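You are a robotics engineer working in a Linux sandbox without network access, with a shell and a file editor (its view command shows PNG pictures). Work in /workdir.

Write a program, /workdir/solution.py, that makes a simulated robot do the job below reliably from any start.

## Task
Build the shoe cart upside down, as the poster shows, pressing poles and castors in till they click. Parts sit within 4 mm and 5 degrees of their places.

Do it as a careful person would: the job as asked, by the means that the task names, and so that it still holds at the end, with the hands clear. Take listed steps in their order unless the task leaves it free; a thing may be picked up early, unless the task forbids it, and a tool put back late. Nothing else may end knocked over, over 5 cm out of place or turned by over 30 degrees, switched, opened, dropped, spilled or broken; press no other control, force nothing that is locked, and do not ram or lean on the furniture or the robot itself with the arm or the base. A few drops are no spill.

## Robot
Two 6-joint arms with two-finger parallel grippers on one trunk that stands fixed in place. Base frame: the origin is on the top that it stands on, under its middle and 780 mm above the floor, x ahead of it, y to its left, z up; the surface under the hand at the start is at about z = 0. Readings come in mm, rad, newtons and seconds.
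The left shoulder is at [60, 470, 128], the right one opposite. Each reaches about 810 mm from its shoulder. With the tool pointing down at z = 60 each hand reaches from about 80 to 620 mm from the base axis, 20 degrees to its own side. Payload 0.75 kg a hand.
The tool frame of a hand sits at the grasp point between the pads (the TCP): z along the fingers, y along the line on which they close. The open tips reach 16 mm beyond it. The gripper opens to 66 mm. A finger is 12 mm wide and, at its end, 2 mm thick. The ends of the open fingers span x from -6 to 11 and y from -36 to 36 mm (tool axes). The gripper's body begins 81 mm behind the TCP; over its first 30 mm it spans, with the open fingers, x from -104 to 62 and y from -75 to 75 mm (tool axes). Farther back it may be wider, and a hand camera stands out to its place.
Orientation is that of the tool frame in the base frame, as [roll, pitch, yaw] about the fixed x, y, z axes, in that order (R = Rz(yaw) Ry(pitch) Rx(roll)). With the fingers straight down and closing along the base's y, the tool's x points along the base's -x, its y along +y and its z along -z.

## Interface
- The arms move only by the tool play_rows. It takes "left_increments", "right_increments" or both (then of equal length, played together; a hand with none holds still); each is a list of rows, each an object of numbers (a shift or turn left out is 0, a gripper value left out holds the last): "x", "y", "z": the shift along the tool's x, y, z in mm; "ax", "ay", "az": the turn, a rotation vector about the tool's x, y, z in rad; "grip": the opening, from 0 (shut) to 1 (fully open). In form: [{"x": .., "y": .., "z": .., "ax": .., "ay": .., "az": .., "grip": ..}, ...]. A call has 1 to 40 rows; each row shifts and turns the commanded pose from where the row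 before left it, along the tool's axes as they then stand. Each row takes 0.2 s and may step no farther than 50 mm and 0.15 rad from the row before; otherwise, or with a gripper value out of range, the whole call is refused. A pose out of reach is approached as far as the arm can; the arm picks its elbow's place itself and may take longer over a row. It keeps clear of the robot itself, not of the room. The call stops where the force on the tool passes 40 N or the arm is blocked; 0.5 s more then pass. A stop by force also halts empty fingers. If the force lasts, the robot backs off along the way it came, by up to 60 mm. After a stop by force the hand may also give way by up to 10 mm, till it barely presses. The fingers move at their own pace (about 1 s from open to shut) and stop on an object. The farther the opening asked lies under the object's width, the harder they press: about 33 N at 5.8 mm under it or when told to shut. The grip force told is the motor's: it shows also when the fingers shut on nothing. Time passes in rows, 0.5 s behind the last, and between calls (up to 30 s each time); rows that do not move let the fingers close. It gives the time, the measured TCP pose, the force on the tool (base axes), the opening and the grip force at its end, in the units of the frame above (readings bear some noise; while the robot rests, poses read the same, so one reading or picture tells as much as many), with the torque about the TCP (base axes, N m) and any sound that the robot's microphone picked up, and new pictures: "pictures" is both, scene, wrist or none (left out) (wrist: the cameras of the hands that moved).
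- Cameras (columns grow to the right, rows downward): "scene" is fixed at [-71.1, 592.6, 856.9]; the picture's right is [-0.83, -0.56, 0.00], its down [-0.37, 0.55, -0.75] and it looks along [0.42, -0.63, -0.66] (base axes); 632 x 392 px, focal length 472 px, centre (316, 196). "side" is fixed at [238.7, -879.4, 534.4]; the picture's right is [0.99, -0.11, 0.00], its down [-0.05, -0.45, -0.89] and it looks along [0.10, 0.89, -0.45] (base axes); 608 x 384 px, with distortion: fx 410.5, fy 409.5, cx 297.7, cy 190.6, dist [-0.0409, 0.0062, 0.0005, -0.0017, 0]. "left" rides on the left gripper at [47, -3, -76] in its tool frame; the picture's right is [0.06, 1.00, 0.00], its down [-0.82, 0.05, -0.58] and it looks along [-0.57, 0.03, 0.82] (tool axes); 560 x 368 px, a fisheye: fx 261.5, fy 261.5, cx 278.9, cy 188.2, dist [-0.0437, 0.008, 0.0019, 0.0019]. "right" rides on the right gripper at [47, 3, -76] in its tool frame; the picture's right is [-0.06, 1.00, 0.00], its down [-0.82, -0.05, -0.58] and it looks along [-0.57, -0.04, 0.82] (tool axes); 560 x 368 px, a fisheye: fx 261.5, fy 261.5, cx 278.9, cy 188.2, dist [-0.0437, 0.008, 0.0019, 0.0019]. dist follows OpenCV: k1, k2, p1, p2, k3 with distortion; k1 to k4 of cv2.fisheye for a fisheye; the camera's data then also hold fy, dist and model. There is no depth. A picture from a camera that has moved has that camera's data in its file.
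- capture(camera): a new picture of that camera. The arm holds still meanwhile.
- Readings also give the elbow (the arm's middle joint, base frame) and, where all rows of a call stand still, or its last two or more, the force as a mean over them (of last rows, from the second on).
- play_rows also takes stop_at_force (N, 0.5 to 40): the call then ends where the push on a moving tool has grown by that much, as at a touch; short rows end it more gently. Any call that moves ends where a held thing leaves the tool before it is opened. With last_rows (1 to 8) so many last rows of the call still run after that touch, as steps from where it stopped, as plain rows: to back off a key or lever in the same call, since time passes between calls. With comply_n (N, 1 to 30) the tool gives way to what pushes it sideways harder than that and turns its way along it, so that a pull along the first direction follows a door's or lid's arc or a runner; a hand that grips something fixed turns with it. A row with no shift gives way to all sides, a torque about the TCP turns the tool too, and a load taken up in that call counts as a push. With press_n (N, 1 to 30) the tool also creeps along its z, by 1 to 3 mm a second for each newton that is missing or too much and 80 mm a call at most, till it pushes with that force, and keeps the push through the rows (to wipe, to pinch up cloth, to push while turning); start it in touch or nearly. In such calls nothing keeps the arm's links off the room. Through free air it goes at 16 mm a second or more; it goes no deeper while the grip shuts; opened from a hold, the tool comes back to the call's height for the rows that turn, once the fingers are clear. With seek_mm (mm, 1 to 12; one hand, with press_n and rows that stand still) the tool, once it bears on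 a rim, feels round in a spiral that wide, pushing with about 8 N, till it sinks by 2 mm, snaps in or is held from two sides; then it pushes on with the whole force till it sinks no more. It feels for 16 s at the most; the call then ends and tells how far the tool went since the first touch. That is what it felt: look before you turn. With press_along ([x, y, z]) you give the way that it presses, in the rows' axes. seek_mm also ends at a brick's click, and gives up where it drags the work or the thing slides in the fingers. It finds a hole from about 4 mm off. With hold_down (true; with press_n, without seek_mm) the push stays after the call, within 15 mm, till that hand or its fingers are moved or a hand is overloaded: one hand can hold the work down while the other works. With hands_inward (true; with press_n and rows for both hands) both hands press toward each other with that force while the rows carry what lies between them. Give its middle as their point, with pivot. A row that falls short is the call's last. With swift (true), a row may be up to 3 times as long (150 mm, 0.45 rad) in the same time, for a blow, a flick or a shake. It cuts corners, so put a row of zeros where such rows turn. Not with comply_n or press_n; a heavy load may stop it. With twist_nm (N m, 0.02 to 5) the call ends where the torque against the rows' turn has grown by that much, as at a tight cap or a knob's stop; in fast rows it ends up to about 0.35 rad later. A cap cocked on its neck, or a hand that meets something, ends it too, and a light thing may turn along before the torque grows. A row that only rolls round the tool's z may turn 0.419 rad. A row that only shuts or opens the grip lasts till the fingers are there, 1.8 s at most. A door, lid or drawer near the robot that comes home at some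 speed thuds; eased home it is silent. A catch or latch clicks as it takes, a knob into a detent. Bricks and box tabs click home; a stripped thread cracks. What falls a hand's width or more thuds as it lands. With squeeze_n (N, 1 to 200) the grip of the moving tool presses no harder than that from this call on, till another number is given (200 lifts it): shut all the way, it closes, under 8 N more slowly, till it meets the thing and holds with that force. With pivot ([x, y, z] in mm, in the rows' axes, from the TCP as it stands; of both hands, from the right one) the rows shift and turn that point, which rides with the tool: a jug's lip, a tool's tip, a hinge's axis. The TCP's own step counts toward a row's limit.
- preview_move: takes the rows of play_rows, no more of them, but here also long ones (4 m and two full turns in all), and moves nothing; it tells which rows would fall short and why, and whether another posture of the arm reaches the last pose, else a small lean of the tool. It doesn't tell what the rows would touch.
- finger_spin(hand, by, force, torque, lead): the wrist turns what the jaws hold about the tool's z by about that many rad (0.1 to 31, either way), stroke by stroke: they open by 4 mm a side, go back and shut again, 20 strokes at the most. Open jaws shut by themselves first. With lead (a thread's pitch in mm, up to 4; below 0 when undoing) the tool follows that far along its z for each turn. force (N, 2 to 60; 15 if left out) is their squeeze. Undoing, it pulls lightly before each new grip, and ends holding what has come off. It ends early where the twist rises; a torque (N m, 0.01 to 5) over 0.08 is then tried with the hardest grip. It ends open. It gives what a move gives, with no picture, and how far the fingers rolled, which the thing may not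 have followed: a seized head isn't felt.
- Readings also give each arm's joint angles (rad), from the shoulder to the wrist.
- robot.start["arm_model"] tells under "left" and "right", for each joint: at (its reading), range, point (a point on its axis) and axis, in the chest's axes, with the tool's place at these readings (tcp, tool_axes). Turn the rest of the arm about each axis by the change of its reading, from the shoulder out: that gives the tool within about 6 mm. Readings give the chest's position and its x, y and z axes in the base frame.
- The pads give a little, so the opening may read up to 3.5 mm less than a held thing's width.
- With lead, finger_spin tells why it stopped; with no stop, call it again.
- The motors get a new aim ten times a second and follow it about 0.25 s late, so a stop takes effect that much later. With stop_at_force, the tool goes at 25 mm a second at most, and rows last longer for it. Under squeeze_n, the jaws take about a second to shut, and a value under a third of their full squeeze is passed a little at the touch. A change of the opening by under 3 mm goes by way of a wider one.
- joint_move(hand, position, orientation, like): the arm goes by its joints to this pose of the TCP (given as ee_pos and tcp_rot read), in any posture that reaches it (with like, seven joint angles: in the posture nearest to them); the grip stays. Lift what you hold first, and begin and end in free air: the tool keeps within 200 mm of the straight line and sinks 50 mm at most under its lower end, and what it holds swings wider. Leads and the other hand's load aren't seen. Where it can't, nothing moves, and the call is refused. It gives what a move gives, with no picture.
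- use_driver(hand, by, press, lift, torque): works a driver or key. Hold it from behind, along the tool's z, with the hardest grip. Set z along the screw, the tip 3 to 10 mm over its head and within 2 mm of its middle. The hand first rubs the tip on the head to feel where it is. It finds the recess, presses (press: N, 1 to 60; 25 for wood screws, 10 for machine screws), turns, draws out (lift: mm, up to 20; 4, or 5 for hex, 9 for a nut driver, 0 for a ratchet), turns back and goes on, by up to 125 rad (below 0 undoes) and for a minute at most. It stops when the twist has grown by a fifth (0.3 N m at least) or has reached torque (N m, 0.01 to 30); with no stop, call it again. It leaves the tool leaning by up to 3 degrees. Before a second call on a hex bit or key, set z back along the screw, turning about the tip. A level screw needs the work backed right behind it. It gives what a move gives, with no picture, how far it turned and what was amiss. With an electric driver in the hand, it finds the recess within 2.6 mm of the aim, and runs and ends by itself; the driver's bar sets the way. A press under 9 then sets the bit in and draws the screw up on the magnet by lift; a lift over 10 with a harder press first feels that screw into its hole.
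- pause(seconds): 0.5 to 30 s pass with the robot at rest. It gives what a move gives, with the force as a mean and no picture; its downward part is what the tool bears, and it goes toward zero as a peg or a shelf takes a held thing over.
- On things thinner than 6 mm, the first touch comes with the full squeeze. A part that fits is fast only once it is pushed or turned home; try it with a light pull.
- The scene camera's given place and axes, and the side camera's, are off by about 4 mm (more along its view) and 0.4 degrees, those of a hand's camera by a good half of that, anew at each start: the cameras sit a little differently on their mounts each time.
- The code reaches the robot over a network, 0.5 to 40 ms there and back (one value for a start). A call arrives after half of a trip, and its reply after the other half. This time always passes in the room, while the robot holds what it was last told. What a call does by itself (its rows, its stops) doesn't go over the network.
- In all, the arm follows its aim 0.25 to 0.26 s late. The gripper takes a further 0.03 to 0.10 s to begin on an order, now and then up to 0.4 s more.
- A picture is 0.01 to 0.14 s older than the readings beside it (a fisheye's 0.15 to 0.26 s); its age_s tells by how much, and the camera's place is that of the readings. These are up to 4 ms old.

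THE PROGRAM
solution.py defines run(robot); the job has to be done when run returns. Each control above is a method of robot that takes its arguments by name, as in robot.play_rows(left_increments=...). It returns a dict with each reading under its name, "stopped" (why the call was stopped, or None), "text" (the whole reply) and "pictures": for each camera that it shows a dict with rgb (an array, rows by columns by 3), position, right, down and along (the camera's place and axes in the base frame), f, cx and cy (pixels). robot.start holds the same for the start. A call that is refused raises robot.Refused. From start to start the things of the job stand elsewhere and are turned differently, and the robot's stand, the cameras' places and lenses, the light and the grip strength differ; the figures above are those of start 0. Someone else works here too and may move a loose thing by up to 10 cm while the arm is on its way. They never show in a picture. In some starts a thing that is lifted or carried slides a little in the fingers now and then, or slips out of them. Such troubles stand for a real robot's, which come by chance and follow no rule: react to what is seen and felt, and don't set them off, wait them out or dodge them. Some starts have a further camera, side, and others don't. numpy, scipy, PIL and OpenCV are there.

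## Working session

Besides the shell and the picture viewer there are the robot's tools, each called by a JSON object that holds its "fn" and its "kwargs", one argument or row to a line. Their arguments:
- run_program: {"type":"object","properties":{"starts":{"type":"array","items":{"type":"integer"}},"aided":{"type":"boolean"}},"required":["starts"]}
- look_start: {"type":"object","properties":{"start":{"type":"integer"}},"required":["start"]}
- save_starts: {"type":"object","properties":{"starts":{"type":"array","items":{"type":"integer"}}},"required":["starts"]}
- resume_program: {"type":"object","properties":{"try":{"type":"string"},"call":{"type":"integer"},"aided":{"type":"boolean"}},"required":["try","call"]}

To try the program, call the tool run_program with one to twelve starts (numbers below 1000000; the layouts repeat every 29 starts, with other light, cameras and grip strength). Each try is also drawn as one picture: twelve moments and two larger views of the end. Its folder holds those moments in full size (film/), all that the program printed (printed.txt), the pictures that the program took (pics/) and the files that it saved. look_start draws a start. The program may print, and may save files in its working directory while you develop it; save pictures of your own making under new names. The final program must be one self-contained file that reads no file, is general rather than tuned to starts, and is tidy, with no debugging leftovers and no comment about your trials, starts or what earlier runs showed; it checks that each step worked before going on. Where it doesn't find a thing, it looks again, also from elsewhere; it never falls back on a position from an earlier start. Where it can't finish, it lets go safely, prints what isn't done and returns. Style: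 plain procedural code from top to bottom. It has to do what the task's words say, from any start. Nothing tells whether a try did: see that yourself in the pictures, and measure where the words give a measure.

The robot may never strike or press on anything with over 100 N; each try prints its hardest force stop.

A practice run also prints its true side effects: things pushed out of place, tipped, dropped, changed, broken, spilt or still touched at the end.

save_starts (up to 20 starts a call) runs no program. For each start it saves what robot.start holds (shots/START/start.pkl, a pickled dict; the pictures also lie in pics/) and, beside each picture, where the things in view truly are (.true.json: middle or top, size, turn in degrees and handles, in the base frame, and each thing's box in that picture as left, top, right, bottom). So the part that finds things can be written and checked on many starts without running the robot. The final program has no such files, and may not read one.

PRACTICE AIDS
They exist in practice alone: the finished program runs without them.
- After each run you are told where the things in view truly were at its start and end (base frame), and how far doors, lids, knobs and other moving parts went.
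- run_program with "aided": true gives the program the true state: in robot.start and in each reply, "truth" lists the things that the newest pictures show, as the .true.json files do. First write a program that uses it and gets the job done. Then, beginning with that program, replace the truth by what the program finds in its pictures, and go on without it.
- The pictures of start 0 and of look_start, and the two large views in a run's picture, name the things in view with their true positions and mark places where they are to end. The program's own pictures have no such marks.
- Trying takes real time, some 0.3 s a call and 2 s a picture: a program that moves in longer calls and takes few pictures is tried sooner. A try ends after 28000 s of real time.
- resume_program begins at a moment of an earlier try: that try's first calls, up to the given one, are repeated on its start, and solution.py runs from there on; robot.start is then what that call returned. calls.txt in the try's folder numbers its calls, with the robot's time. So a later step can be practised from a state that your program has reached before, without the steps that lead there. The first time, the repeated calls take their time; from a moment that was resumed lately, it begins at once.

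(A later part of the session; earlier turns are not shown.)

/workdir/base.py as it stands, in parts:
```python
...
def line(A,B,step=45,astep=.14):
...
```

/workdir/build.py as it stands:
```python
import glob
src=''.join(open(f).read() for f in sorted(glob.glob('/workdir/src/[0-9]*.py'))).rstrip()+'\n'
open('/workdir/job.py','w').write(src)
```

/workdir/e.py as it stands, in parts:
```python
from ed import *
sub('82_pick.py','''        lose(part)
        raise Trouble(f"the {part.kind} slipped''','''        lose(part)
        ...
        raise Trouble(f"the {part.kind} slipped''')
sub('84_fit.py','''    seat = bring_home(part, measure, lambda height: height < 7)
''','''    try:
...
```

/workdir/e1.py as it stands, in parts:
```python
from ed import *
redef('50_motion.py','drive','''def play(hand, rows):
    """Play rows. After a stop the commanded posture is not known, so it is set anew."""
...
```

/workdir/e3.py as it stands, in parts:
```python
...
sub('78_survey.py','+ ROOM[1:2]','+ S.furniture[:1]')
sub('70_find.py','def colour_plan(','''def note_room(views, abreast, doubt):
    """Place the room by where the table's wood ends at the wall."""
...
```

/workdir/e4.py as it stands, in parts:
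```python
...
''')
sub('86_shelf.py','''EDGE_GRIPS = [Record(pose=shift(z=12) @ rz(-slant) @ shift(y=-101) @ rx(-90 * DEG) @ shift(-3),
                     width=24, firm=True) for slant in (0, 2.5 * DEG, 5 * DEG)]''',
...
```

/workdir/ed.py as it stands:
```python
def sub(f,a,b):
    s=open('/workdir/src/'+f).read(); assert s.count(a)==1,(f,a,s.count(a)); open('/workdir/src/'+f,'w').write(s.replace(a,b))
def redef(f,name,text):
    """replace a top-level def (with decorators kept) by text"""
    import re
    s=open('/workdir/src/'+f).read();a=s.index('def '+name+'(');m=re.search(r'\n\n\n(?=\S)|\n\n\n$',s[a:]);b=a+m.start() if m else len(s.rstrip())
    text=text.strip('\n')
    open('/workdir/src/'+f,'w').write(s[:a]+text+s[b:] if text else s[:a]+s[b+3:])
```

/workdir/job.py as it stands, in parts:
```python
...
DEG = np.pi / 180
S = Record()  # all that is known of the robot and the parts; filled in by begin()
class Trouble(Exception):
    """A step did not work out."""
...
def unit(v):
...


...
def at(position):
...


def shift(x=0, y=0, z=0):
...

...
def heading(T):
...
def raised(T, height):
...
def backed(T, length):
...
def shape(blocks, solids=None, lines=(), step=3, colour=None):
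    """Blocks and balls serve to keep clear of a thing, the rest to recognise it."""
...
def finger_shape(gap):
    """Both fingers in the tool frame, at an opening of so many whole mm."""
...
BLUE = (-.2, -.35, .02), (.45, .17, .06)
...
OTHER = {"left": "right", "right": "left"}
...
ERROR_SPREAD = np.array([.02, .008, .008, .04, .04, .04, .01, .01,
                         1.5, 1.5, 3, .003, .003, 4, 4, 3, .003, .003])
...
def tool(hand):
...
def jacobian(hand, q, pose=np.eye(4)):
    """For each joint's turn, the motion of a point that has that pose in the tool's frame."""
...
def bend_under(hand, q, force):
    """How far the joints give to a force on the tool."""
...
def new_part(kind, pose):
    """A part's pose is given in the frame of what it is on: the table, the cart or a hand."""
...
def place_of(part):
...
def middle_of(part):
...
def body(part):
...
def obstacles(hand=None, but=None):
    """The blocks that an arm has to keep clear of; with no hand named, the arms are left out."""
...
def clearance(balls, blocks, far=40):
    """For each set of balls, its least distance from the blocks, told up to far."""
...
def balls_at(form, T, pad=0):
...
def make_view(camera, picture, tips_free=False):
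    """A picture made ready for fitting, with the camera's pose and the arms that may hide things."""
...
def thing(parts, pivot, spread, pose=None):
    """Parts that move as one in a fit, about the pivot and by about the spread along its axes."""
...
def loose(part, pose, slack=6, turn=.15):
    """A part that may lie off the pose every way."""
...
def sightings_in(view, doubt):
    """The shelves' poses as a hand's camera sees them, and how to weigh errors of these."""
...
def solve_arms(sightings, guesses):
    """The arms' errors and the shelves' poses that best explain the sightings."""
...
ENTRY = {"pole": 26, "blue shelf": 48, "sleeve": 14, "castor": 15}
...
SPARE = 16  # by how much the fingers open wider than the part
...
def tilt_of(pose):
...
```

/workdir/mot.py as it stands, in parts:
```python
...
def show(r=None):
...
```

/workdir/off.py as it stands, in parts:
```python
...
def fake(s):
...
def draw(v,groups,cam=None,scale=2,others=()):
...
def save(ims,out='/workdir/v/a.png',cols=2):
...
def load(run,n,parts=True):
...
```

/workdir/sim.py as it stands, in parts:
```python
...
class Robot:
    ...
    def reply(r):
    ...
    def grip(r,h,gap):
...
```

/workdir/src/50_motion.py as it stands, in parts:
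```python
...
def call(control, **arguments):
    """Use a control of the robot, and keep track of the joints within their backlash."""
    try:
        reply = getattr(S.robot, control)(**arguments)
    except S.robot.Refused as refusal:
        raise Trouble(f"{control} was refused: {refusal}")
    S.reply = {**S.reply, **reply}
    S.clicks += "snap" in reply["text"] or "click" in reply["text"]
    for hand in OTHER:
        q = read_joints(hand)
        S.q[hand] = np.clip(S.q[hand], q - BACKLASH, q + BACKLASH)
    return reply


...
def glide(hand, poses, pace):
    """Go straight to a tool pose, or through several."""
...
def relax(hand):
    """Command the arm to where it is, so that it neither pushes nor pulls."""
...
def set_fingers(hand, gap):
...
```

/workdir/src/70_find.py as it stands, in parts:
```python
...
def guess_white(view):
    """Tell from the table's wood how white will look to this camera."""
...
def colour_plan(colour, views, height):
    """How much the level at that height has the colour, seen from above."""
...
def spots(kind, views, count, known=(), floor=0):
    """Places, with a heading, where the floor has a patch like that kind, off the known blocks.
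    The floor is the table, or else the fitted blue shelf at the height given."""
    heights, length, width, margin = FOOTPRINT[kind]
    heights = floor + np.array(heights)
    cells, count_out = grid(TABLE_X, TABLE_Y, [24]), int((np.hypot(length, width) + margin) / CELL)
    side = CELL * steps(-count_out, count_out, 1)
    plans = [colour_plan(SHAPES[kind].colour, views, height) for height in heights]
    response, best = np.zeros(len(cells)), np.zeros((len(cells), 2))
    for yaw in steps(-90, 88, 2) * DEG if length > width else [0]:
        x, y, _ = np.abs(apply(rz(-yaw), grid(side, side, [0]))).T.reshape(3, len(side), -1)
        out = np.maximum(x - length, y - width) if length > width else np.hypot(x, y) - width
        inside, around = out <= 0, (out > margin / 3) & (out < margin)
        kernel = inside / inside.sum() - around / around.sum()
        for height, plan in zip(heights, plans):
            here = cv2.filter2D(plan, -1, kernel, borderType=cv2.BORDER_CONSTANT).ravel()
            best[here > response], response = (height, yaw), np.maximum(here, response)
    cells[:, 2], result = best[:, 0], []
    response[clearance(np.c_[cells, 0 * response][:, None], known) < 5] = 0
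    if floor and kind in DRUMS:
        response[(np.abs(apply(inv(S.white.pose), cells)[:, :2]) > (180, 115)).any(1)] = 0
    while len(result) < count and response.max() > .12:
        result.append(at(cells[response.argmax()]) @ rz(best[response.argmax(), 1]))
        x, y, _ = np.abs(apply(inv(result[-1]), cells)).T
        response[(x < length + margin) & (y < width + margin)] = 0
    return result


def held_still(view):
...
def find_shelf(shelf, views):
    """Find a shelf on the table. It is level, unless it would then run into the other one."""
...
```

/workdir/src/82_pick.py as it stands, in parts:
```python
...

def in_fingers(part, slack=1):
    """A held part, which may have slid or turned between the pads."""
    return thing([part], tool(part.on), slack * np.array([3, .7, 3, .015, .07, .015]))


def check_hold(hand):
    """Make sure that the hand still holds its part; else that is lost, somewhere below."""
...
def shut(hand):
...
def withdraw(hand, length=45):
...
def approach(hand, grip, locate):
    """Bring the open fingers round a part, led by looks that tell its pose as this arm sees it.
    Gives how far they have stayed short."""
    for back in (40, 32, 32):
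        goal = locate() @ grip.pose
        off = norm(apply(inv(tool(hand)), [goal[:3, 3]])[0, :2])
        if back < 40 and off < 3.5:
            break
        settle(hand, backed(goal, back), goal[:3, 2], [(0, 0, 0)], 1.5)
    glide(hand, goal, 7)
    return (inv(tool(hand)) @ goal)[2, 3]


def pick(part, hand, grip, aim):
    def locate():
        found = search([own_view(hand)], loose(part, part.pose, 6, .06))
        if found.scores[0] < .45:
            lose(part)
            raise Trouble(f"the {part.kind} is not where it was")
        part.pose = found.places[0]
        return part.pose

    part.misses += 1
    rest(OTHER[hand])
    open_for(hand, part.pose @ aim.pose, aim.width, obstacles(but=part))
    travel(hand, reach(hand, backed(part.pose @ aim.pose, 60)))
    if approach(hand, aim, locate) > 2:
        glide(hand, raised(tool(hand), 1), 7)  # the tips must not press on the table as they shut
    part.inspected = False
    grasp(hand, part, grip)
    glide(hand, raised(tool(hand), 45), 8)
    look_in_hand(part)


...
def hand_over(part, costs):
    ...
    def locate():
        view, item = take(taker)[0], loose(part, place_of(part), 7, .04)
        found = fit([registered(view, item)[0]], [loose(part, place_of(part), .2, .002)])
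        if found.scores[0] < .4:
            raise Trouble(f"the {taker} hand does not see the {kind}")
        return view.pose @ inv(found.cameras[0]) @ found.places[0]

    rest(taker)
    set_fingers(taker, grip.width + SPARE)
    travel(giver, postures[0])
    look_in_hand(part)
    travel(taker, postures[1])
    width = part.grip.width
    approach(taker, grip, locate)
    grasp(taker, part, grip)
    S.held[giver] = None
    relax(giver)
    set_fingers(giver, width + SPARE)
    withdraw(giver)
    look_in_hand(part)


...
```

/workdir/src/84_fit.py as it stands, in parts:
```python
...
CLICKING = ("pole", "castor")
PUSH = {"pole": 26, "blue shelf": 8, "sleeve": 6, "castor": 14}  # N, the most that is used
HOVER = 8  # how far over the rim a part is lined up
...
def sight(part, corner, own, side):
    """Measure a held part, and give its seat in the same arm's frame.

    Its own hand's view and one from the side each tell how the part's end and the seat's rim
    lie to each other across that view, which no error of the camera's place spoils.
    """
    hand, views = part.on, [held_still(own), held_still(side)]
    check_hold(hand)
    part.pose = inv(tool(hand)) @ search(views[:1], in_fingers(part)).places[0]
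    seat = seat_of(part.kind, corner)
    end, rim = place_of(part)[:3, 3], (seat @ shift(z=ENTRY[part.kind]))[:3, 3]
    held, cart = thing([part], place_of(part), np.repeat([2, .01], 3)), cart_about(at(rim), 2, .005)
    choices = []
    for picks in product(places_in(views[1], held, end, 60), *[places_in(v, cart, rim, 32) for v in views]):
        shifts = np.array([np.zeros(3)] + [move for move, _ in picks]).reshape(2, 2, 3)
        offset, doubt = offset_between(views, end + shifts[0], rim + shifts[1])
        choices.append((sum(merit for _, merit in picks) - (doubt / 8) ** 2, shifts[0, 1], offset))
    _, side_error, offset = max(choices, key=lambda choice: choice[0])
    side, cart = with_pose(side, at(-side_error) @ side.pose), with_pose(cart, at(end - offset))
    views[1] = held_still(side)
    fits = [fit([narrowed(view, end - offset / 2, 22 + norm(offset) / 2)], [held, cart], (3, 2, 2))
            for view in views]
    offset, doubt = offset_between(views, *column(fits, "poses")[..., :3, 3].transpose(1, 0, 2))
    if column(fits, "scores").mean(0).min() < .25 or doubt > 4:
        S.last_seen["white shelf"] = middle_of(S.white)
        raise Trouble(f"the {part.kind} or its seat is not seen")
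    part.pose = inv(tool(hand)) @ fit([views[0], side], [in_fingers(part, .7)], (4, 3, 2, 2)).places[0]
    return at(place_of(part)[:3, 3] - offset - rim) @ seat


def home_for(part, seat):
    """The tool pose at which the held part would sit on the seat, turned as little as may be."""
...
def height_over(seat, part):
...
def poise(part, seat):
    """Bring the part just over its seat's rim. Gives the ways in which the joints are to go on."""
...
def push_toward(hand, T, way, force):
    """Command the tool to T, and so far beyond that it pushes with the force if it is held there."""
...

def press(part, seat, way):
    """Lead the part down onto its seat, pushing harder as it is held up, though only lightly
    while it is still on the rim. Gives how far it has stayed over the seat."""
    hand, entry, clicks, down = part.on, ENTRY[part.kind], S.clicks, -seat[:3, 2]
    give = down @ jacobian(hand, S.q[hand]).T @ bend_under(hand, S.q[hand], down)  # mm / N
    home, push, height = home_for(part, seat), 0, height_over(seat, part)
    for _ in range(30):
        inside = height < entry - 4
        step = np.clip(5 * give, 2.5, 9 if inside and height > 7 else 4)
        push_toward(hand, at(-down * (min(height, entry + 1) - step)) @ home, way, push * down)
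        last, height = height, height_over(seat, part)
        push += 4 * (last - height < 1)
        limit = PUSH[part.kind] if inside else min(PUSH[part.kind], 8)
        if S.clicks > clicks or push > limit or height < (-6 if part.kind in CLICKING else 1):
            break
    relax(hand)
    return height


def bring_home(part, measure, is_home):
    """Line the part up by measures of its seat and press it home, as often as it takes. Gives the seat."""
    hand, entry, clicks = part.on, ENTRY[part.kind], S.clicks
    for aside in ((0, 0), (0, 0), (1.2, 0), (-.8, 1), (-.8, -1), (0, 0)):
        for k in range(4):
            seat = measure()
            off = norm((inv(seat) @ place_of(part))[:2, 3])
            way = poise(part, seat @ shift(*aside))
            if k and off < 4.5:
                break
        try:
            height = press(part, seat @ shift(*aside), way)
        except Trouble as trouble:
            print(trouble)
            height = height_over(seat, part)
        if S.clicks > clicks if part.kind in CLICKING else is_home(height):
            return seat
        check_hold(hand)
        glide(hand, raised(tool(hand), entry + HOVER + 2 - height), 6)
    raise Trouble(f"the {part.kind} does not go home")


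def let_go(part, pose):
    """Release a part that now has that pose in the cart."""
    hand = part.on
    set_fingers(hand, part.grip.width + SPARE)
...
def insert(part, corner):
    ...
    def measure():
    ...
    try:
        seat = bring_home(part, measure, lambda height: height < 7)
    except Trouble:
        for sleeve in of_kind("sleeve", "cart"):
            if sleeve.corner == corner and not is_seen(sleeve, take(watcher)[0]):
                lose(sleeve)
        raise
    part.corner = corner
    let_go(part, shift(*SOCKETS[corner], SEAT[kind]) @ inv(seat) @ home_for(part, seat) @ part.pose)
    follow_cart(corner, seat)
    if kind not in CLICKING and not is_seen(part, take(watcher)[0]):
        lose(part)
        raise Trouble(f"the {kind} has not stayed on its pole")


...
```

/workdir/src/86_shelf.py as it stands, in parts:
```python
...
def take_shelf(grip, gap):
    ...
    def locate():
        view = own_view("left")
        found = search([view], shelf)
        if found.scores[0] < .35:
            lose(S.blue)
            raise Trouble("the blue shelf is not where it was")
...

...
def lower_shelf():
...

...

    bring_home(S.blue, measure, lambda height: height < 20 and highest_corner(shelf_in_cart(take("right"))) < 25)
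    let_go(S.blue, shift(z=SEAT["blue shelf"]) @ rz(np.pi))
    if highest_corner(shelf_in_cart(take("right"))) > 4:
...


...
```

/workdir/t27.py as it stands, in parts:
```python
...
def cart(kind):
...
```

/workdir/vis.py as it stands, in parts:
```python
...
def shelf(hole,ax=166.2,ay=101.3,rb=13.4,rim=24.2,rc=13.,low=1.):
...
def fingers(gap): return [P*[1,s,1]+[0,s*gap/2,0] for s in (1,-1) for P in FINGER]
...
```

```bash
cd /workdir; cat > e6.py <<'EOF'
from ed import *
sub('50_motion.py','''    S.clicks += "snap" in reply["text"] or "click" in reply["text"]
''','''    heard = " ".join(line for line in reply["text"].splitlines() if line.startswith("heard"))
    S.clicks += heard.count("snap") + heard.count("click") - heard.count("pop")
''')
redef('84_fit.py','press','''def press(part, seat, way):
    """Lead the part down onto its seat, pushing harder as it is held up, though only lightly
    while it is still on the rim. Gives how far it has stayed over the seat."""
    hand, entry, clicks, down = part.on, ENTRY[part.kind], S.clicks, -seat[:3, 2]
    give = down @ jacobian(hand, S.q[hand]).T @ bend_under(hand, S.q[hand], down)  # mm / N
    home, push, height, aside = inv(seat) @ home_for(part, seat), 0, height_over(seat, part), np.zeros(2)
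    for _ in range(30):
        inside = height < entry - 4
        step = np.clip(5 * give, 2.5, 9 if inside and height > 7 else 4)
        push_toward(hand, seat @ shift(*aside, min(height, entry + 1) - step) @ home, way, push * down)
        last, height = height, height_over(seat, part)
        push += 4 * (last - height < 1)
        limit = PUSH[part.kind] if inside else min(PUSH[part.kind], 8)
        if S.clicks > clicks or push > limit or height < (-6 if part.kind in CLICKING else 1):
            break
        if part.kind == "castor":  # it only clicks when it is in the middle of the sleeve's bore
            aside = np.clip(aside - .5 * (inv(seat) @ place_of(part))[:2, 3], -3, 3)
    if S.clicks > clicks:  # the slightest pull would undo the click
        push_toward(hand, raised(tool(hand), -.5), way, 0 * down)
    else:
        relax(hand)
    return height
''')
redef('84_fit.py','bring_home','''def bring_home(part, measure, is_home):
    """Line the part up by measures of its seat and press it home, as often as it takes, then open
    the fingers. Gives the seat."""
    hand, entry, clicks = part.on, ENTRY[part.kind], S.clicks
    for aside in ((0, 0), (0, 0), (1.2, 0), (-.8, 1), (-.8, -1), (0, 0)):
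        for k in range(4):
            seat = measure()
            off = norm((inv(seat) @ place_of(part))[:2, 3])
            way = poise(part, seat @ shift(*aside))
            if k and off < 4.5:
                break
        try:
            height = press(part, seat @ shift(*aside), way)
        except Trouble as trouble:
            print(trouble)
            height = height_over(seat, part)
        if S.clicks > clicks if part.kind in CLICKING else is_home(height):
            set_fingers(hand, part.grip.width + SPARE)
            if S.clicks > clicks or part.kind not in CLICKING:
                return seat
            shut(hand)
        check_hold(hand)
        glide(hand, raised(tool(hand), entry + HOVER + 2 - height), 6)
    raise Trouble(f"the {part.kind} does not go home")
''')
redef('84_fit.py','let_go','''def leave(part, pose):
    """Take the opened fingers off a part that now has that pose in the cart."""
    hand = part.on
    part.on, part.pose, S.held[hand] = "cart", pose, None
    withdraw(hand)
''')
sub('84_fit.py','    let_go(part, shift','    leave(part, shift')
sub('86_shelf.py','    let_go(S.blue','    leave(S.blue')
redef('82_pick.py','in_fingers','''def tilt_slack(part, hand):
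    """How freely a fit to that hand's view may tilt the part. From its end, a sleeve's tilt does not show."""
    ray = unit(middle_of(part) - (tool(hand) @ S.mount[hand])[:3, 3])
    return .1 if part.kind == "sleeve" and abs(place_of(part)[:3, 2] @ ray) > .8 else 1


def in_fingers(part, slack=1, seen_by=None):
    """A held part, which may have slid or turned between the pads."""
    tilt = .07 * tilt_slack(part, seen_by or part.on)
    return thing([part], tool(part.on), slack * np.array([3, .7, 3, .015, tilt, .015]))
''')
sub('84_fit.py','[in_fingers(part, .7)]','[in_fingers(part, .7, OTHER[hand])]')
sub('82_pick.py','loose(part, part.pose, 6, .06))','loose(part, part.pose, 6, .06 * tilt_slack(part, hand)))')
sub('82_pick.py','loose(part, place_of(part), 7, .04)','loose(part, place_of(part), 7, .06 * tilt_slack(part, taker))')
sub('82_pick.py','if found.scores[0] < .4:\n            raise Trouble(f"the {taker}','if found.scores[0] < .35:\n            raise Trouble(f"the {taker}')
sub('82_pick.py','''    Gives how far they have stayed short."""''','''    Gives the tool pose that was aimed at."""''')
sub('82_pick.py','''    return (inv(tool(hand)) @ goal)[2, 3]
''','''    return goal


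def close_in(hand, goal, width, blocks):
    """Where friction has kept the fingers short of their goal, ask for more. Where they may have
    met one of the blocks instead, ease them off it, so that they can shut."""
    short = (inv(tool(hand)) @ goal)[2, 3]
    if short > 1.8:
        free = clearance(balls_at(finger_shape(round(width)), goal), blocks) > 0
        glide(hand, backed(goal, -.6 * min(short, 5)) if free else raised(tool(hand), .3), 7)
''')
sub('82_pick.py','''    if approach(hand, aim, locate) > 2:
        glide(hand, raised(tool(hand), 1), 7)  # the tips must not press on the table as they shut
''','''    close_in(hand, approach(hand, aim, locate), grip.width, obstacles(but=part))
''')
sub('82_pick.py','''    approach(taker, grip, locate)
''','''    close_in(taker, approach(taker, grip, locate), grip.width, [])
''')
EOF
cp -r src src_bak4; python e6.py && python -c "import build,job"; grep -n -m3 -B3 -A3 heard runs/032_start41/calls.txt | cut -c1-200; cat runs/032_start33/out.txt | cut -c1-250; cat off.py; cat t50.py
```

```text
[2 2s] > find_shelves
[6 11s] < find_shelves white [386.7  42.1  -0.2] -0.87 blue [473.3 281.   -0.2] | true [455.0, 290.0, 31.0] y-9 t7 mine [473.4 281.   16.8]
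[6 11s] > calibrate
[43 128s] ! calibrate the left arm could not be calibrated
giving up: the left arm could not be calibrated
not fitted yet: pole, blue shelf, sleeve, castor
[45 133s] end
"""offline helpers"""
import os;os.environ['OMP_NUM_THREADS']='1'
import build,job,pickle,json,glob,time,tab
from job import *
np.set_printoptions(suppress=True,linewidth=200,precision=2)
def fake(s):
    st=pickle.load(open(f'/workdir/shots/{s}/start.pkl','rb'))
    S.reply=st;S.q={h:read_joints(h) for h in OTHER};S.errors={h:0*ERROR_SPREAD for h in OTHER};S.parts=[];S.held={h:None for h in OTHER};S.rack=None
    S.random=np.random.default_rng(0);S.margin=16;S.white_tint={};S.lenses=st["pictures"];S.clutter_height=45
    S.mount={h:inv(frame(Rotation.from_euler('xyz',st[h+'_tcp_rot']).as_matrix(),st[h+'_ee_pos']))@camera_pose(st['pictures'][h]) for h in OTHER}
    return st
def picture(v,scale=1,gamma=.7):
    im=((v.lens['rgb']/255.)**gamma*255).astype(np.uint8);return cv2.resize(im,None,fx=scale,fy=scale,interpolation=cv2.INTER_CUBIC)
COLS=[(255,0,0),(0,255,0),(255,0,255),(0,255,255),(255,255,0)]
def draw(v,groups,cam=None,scale=2,others=()):
    im=picture(v,scale)
    for k,b in enumerate(groups):
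        for p in edges(v,v.pose if cam is None else cam,b,sum(groups[:k]+groups[k+1:],list(others)))[1]:
            x,y=((p+.5)*scale-.5).round().astype(int);im[y:y+1+(scale>2),x:x+1+(scale>2)]=COLS[k%5]
    return im
def crop(im,v,p,scale,half,cam=None,size=None):
    x,y=((project(v.lens,apply(inv(v.pose if cam is None else cam),[p])[0])+.5)*scale).astype(int);half=int(half*scale)
    x=int(np.clip(x,0,im.shape[1]));y=int(np.clip(y,0,im.shape[0]))
    im=np.pad(im,((half,half),(half,half),(0,0)))[y:y+2*half,x:x+2*half];return cv2.resize(im,(size,size),interpolation=cv2.INTER_AREA) if size else im
def save(ims,out='/workdir/v/a.png',cols=2):
    h=max(i.shape[0] for i in ims);w=max(i.shape[1] for i in ims);M=np.zeros((h*-(-len(ims)//cols),w*cols,3),np.uint8)
    for k,i in enumerate(ims): M[k//cols*h:k//cols*h+i.shape[0],k%cols*w:k%cols*w+i.shape[1]]=i if i.ndim==3 else i[...,None]
    cv2.imwrite(out,M[...,::-1])
def label(im,t):
    im=np.ascontiguousarray(im);cv2.putText(im,str(t),(3,12),0,.42,(255,255,0),1,cv2.LINE_AA);return im
def load(run,n,parts=True):
    d=pickle.load(open(glob.glob(f'/workdir/runs/{run}/views/%03d.pkl'%n)[0],'rb'))
    S.q=d['q'];S.errors=d['errors'];S.mount=d['mount'];S.white_tint=d.get('white',{'left':np.array([5.18,-.01,.03]),'right':np.array([5.13,-.03,.03])});S.clutter_height=45;S.reply={h+'_finger_gap':d['gaps'][h] for h in OTHER}
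    S.held={h:None for h in OTHER};S.random=getattr(S,'random',None) or np.random.default_rng(0);S.margin=18
    if parts:
        S.parts=[]
        for k,on,T in d['parts']: new_part(k,T).was=on
        if S.parts: S.white,S.blue=S.parts[:2]
    S.lenses={**pickle.load(open('/workdir/shots/0/start.pkl','rb'))['pictures'],d['camera']:d['lens']} if not hasattr(S,'lenses') else {**S.lenses,d['camera']:d['lens']}
    v=make_view(d['camera'],d['lens']);v.truth=d['truth'];v.n=n;return v
def room(wall=740,y=5): S.furniture,S.clutter=([moved(shift(wall,y),b) for b in bl] for bl in (FURNITURE,SIDE_CLUTTER))
room()
def state(path):
    d,c,v=pickle.load(open('/workdir/runs/'+path,'rb'));vars(S).update(d)
import sys,pickle,numpy as np,cv2
run=sys.argv[1];ims=[]
for n in sys.argv[2:]:
    d=pickle.load(open(f'runs/{run}/views/{int(n):03d}.pkl','rb'));im=np.ascontiguousarray(d['lens']['rgb'][:368,:560]).copy()
    cv2.putText(im,f"{n} {d['camera']} c{d['call']}",(5,18),0,.6,(255,255,0),2);ims.append(im)
while len(ims)%3: ims.append(0*ims[0])
cv2.imwrite('v/a.png',np.vstack([np.hstack(ims[i:i+3]) for i in range(0,len(ims),3)])[...,::-1])
```

```bash
cd /workdir; ls runs/033* 2>/dev/null | head -3; ls runs/032_start33/views shots; python - <<'EOF'
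import pickle,cv2,numpy as np,glob
ims=[]
for n in (4,5,6,7):
    d=pickle.load(open(f'runs/032_start33/views/{n:03d}.pkl','rb'));print(n,d['camera'],[ (t['name'],t['centre'],t['yaw'],t['tilt']) for t in d['truth'] if 'shelf' in t['name']])
    im=np.zeros((392,632,3),np.uint8);r=d['lens']['rgb'];im[:r.shape[0],:r.shape[1]]=r;ims.append(im)
cv2.imwrite('v/a.png',np.vstack([np.hstack(ims[:2]),np.hstack(ims[2:])])[...,::-1])
EOF
```

```text
runs/032_start33/views:
001.pkl
002.pkl
003.pkl
004.pkl
005.pkl
006.pkl
007.pkl
008.pkl
009.pkl
010.pkl
011.pkl
012.pkl
013.pkl
014.pkl
015.pkl
016.pkl

shots:
0
1
10
11
12
13
14
15
16
17
18
19
2
20
21
22
23
24
25
26
27
28
29
3
30
31
32
33
34
35
36
37
38
39
4
5
6
7
8
9
4 scene [('white cart shelf', [382.0, 113.0, 17.0], -2.0, 0), ('blue cart shelf', [455.0, 290.0, 31.0], -9.0, 7)]
5 left [('white cart shelf', [382.0, 113.0, 17.0], -2.0, 0), ('blue cart shelf', [455.0, 290.0, 31.0], -9.0, 7)]
6 left [('white cart shelf', [382.0, 113.0, 17.0], -2.0, 0), ('blue cart shelf', [455.0, 290.0, 31.0], -9.0, 7)]
7 left [('white cart shelf', [382.0, 113.0, 17.0], -2.0, 0), ('blue cart shelf', [455.0, 290.0, 31.0], -9.0, 7)]
```

View /workdir/v/a.png

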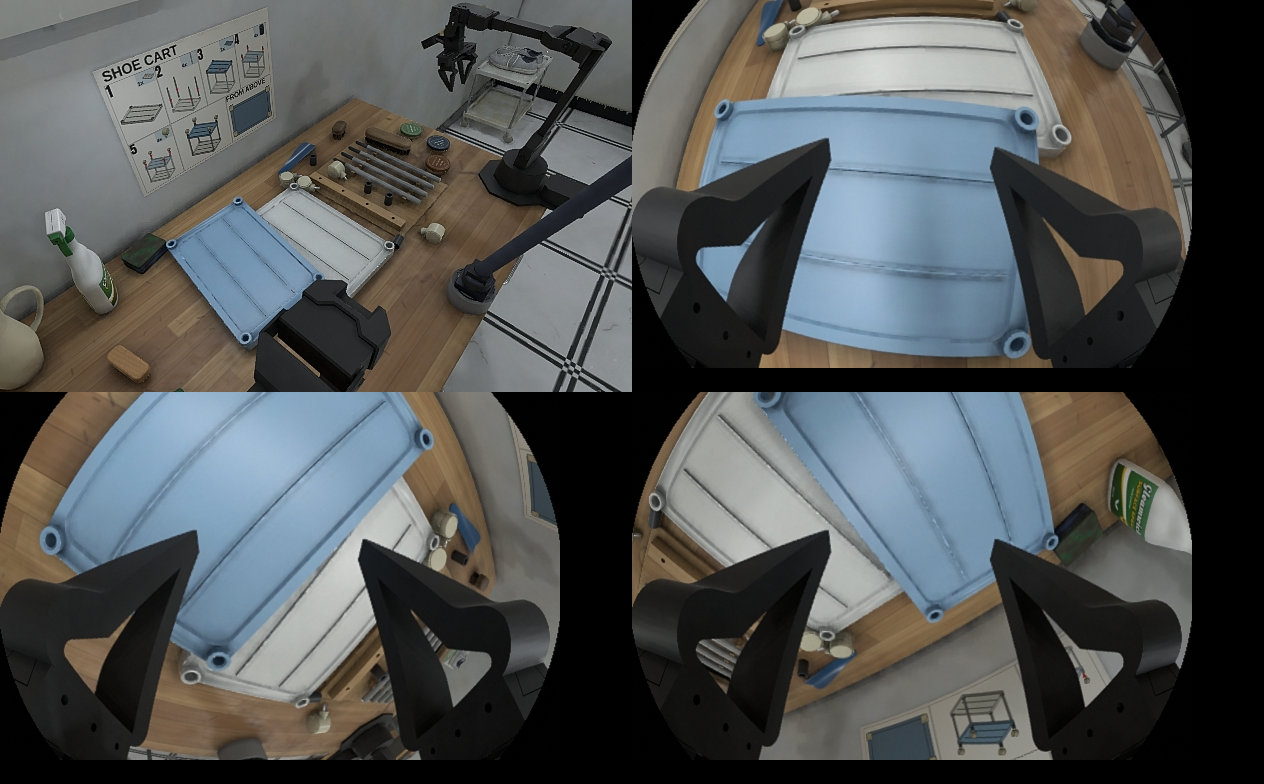

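```bash
cd /workdir; cat > e7.py <<'EOF'
from ed import *
sub('70_find.py','''    response, best = np.zeros(len(cells))''','''    if kind == "white shelf":  # the blue one may lie on a part of it
        plans = [plans[0] + .5 * colour_plan(BLUE, views, heights[0])]
    response, best = np.zeros(len(cells))''')
EOF
python e7.py; cat > t88.py <<'EOF'
from off import *
import sys
def one(v,truth,tag):
    S.parts=[];S.white,S.blue=(new_part(kind, shift(z=-500)) for kind in ("white shelf", "blue shelf"))
    guess_white(v);t0=time.time()
    ok=[find_shelf(s,[held_still(v)]) for s in (S.white,S.blue,S.white,S.blue)]
    out=[]
    for s,n in((S.white,'white cart shelf'),(S.blue,'blue cart shelf')):
        t=[t for t in truth if t['name']==n]
        if t: t=t[0];out.append('%s yaw %.1f tilt %.1f/%d'%((middle_of(s)-t['centre']).round(),heading(s.pose)/DEG-t['yaw'],tilt_of(s.pose)/DEG,t['tilt']))
    print(tag,ok,out,'%.1fs'%(time.time()-t0),flush=True)
    return draw(v,[[body(S.white)],[body(S.blue)]],scale=1)
ims=[]
for r in sorted(glob.glob('runs/032_start*')):
    v=load(r[5:],4);ims.append(one(v,v.truth,r))
for s in map(int,sys.argv[1:]):
    st=fake(s)
    for cam in ('scene','side'):
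        if cam not in st['pictures']: continue
        v=make_view(cam,st['pictures'][cam]);tr=json.load(open(glob.glob(f'shots/{s}/pics/*{cam}.true.json')[0]))
        im=one(v,tr if isinstance(tr,list) else tr['things'],(s,cam))
        if s%29 in (4,21): ims.append(im)
save([ims[2]]+ims[8:],cols=3)
EOF
timeout 500 python t88.py 4 21 33 12 22 17 5
```

```text
runs/032_start30 [True, True, True, True] ['[ 5. -6.  0.] yaw -0.2 tilt 0.0/0', '[ 5. -5. -0.] yaw -0.2 tilt 0.1/0'] 2.7s
runs/032_start32 [True, True, True, True] ['[  1. -13.  -0.] yaw -0.5 tilt 0.1/0', '[  1. -12.  -1.] yaw -0.2 tilt 0.1/0'] 2.5s
runs/032_start33 [True, True, True, True] ['[  6. -10.  -1.] yaw -0.2 tilt 0.1/0', '[21. -7. -2.] yaw -1.0 tilt 8.6/7'] 2.8s
runs/032_start34 [True, True, True, True] ['[ 4. 12. -0.] yaw 0.1 tilt 0.1/0', '[ 2. 10. -0.] yaw 0.2 tilt 0.1/0'] 2.6s
runs/032_start36 [True, True, True, True] ['[-8. -5. -0.] yaw -0.4 tilt 0.1/0', '[-7. -7. -1.] yaw -0.3 tilt 0.1/0'] 2.7s
runs/032_start39 [True, True, True, True] ['[ 7.  1. -0.] yaw 0.4 tilt 0.1/0', '[5. 2. 0.] yaw 0.4 tilt 0.1/0'] 2.7s
runs/032_start41 [True, True, True, True] ['[ 3. -7. -4.] yaw 0.8 tilt 0.1/2', '[ 2. -3.  0.] yaw -0.0 tilt 0.0/0'] 2.7s
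runs/032_start46 [True, True, True, True] ['[-7. 12. -0.] yaw 0.5 tilt 0.1/0', '[-9. 13. -1.] yaw 0.3 tilt 0.0/0'] 2.7s
(4, 'scene') [True, True, True, True] ['[-0. -2. -0.] yaw 0.0 tilt 0.1/0', '[ 1. -2. -1.] yaw 0.0 tilt 6.5/7'] 2.6s
(4, 'side') [True, True, True, True] ['[ -2. -44.  -0.] yaw 1.2 tilt 0.1/0', '[-1.  4. -2.] yaw 0.3 tilt 7.1/7'] 2.9s
(21, 'scene') [True, True, True, True] ['[11.  0.  0.] yaw -0.4 tilt 0.1/0', '[12. -1. -4.] yaw 0.1 tilt 8.2/7'] 2.8s
(21, 'side') [True, True, True, True] ['[-7.  3.  0.] yaw -1.2 tilt 0.1/0', '[ 2. 40. -8.] yaw 1.3 tilt 6.2/7'] 2.8s
(33, 'scene') [True, False, True, False] ['[  6. -10.   0.] yaw -0.3 tilt 0.2/0', '[-455. -290. -514.] yaw 9.0 tilt 0.0/7'] 2.8s
(33, 'side') [True, True, True, True] ['[ -1. -20.   0.] yaw 0.6 tilt 0.0/0', '[ 1.  8. -1.] yaw -0.2 tilt 6.9/7'] 2.9s
(12, 'scene') [True, True, True, True] ['[ 2. -5. -4.] yaw 0.4 tilt 0.0/2', '[-2. -0.  0.] yaw 0.3 tilt 0.1/0'] 2.5s
(12, 'side') [True, True, True, True] ['[ 4.  7. -4.] yaw 0.6 tilt 0.1/2', '[ 3.  9. -0.] yaw -0.7 tilt 0.1/0'] 2.6s
(22, 'scene') [True, True, True, True] ['[ 4. -4. -4.] yaw 0.7 tilt 0.1/2', '[ 1.  3. -0.] yaw 0.4 tilt 0.1/0'] 2.5s
(22, 'side') [True, True, True, True] ['[ 4. -1. -4.] yaw -0.3 tilt 0.1/2', '[ 5. -1. -1.] yaw -0.3 tilt 0.1/0'] 2.6s
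(17, 'scene') [True, True, True, True] ['[-3.  4. -0.] yaw 0.1 tilt 0.1/0', '[-3.  4. -0.] yaw -0.2 tilt 0.1/0'] 2.6s
(17, 'side') [True, True, True, True] ['[-7. -2. -0.] yaw 0.4 tilt 0.1/0', '[-12. -12.  -0.] yaw 0.3 tilt 0.0/0'] 2.6s
(5, 'scene') [True, True, True, True] ['[-10.   4.  -0.] yaw -0.0 tilt 0.1/0', '[-8. -2. -0.] yaw -0.2 tilt 0.1/0'] 2.6s
(5, 'side') [True, True, True, True] ['[-1. 13.  0.] yaw 0.2 tilt 0.2/0', '[-1. 17.  0.] yaw 0.2 tilt 0.0/0'] 2.6s
```

View /workdir/v/a.png

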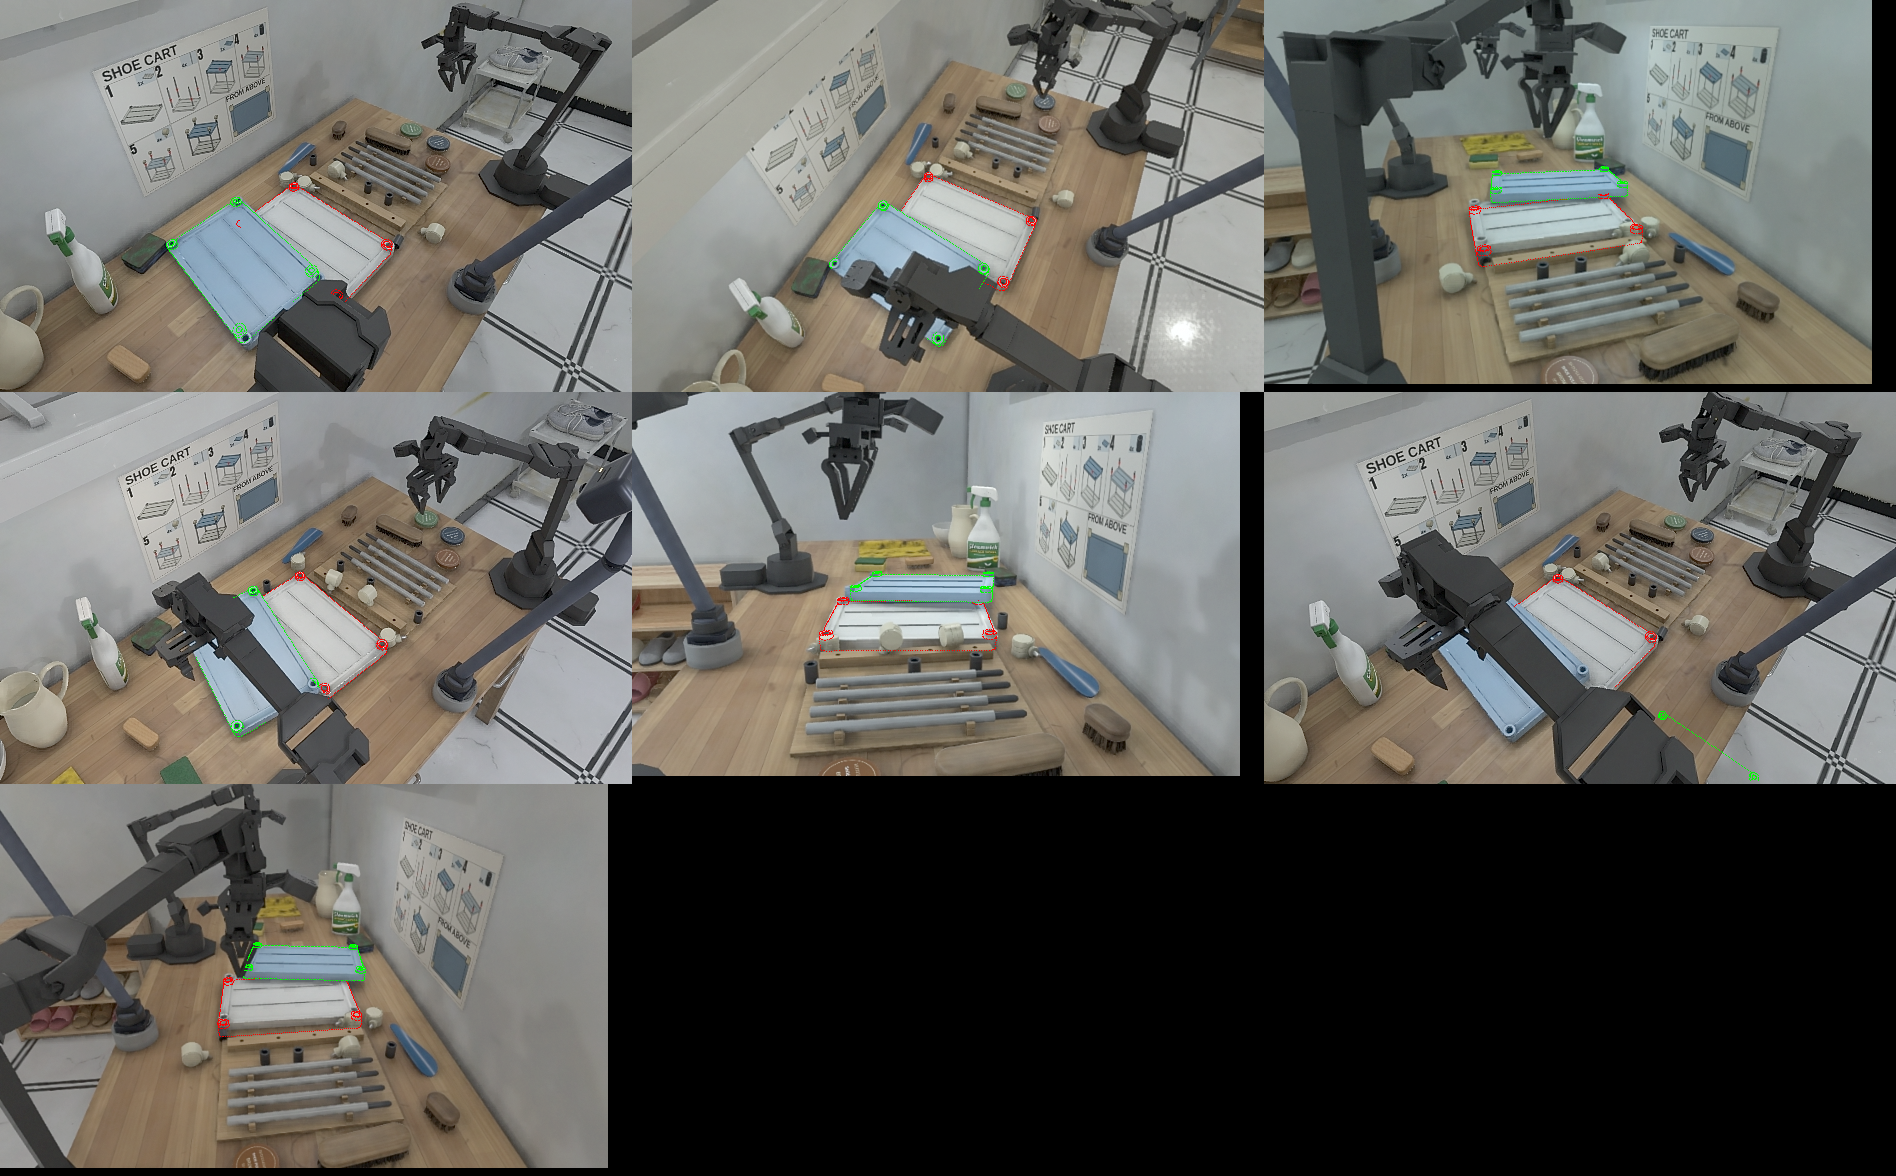

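```bash
cd /workdir; cat > t89.py <<'EOF'
from off import *
import sys
r='032_start33'
v=load(r,4);S.parts=[];S.white,S.blue=(new_part(kind, shift(z=-500)) for kind in ("white shelf", "blue shelf"))
guess_white(v);[find_shelf(s,[held_still(v)]) for s in (S.white,S.blue,S.white)]
parts=S.parts;guesses=[S.white.pose,S.blue.pose];sight=[];errors={h:0*ERROR_SPREAD for h in OTHER};good=0
print(middle_of(S.white),middle_of(S.blue))
for n in range(5,17):
    v=load(r,n,False);S.errors=errors;t0=time.time()
    found=sightings_in(v,.09 if good>=2 else .15)
    if found: good+=1;sight+=found;solve_arms(sight,guesses);errors=S.errors
    print(n,[f.shelf.kind for f in found],middle_of(S.white),middle_of(S.blue),tilt_of(S.blue.pose)/DEG,time.time()-t0)
print(S.errors['left'])
EOF
timeout 500 python t89.py
```

```text
[387.89 103.73  17.11] [472.58 282.02  31.13]
5 [] [387.89 103.73  17.11] [472.58 282.02  31.13] 8.152261023074532 0.1336514949798584
6 ['white shelf'] [385.69 109.39  17.02] [471.23 281.6   27.81] 6.179935448379635 0.29802417755126953
7 ['white shelf', 'blue shelf'] [386.77 109.    17.02] [461.65 285.14  29.86] 7.398138204052293 0.2562553882598877
8 ['white shelf', 'blue shelf'] [385.38 106.76  17.02] [457.51 285.44  29.8 ] 7.346432547409199 0.24222731590270996
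9 ['white shelf', 'blue shelf'] [384.67 106.96  17.05] [456.84 285.24  29.58] 7.182326727727688 0.264249324798584
10 ['white shelf', 'blue shelf'] [384.17 107.72  16.96] [456.98 286.1   29.68] 7.17780376646595 0.27074575424194336
11 ['white shelf', 'blue shelf'] [382.75 108.2   16.97] [455.29 286.51  29.51] 7.055241410292061 0.27112793922424316
12 ['white shelf', 'blue shelf'] [383.05 108.2   16.97] [455.67 286.44  29.51] 7.025783735599815 0.25520992279052734
13 ['white shelf', 'blue shelf'] [382.84 108.27  16.98] [455.7  286.55  29.46] 7.00219070979332 0.28403162956237793
14 ['white shelf', 'blue shelf'] [382.78 108.33  16.94] [455.57 286.49  29.54] 6.9976141956756335 0.27784252166748047
15 ['white shelf', 'blue shelf'] [382.88 108.2   16.96] [455.53 286.39  29.59] 7.035165027580272 0.2864034175872803
16 ['white shelf', 'blue shelf'] [383.11 108.16  16.96] [455.77 286.3   29.59] 7.034959683405604 0.2892897129058838
[ 0.02  0.   -0.01 -0.04  0.04  0.05 -0.01 -0.   -0.87  1.08 -0.85 -0.   -0.    6.61 -2.86 -3.41  0.    0.  ]
```

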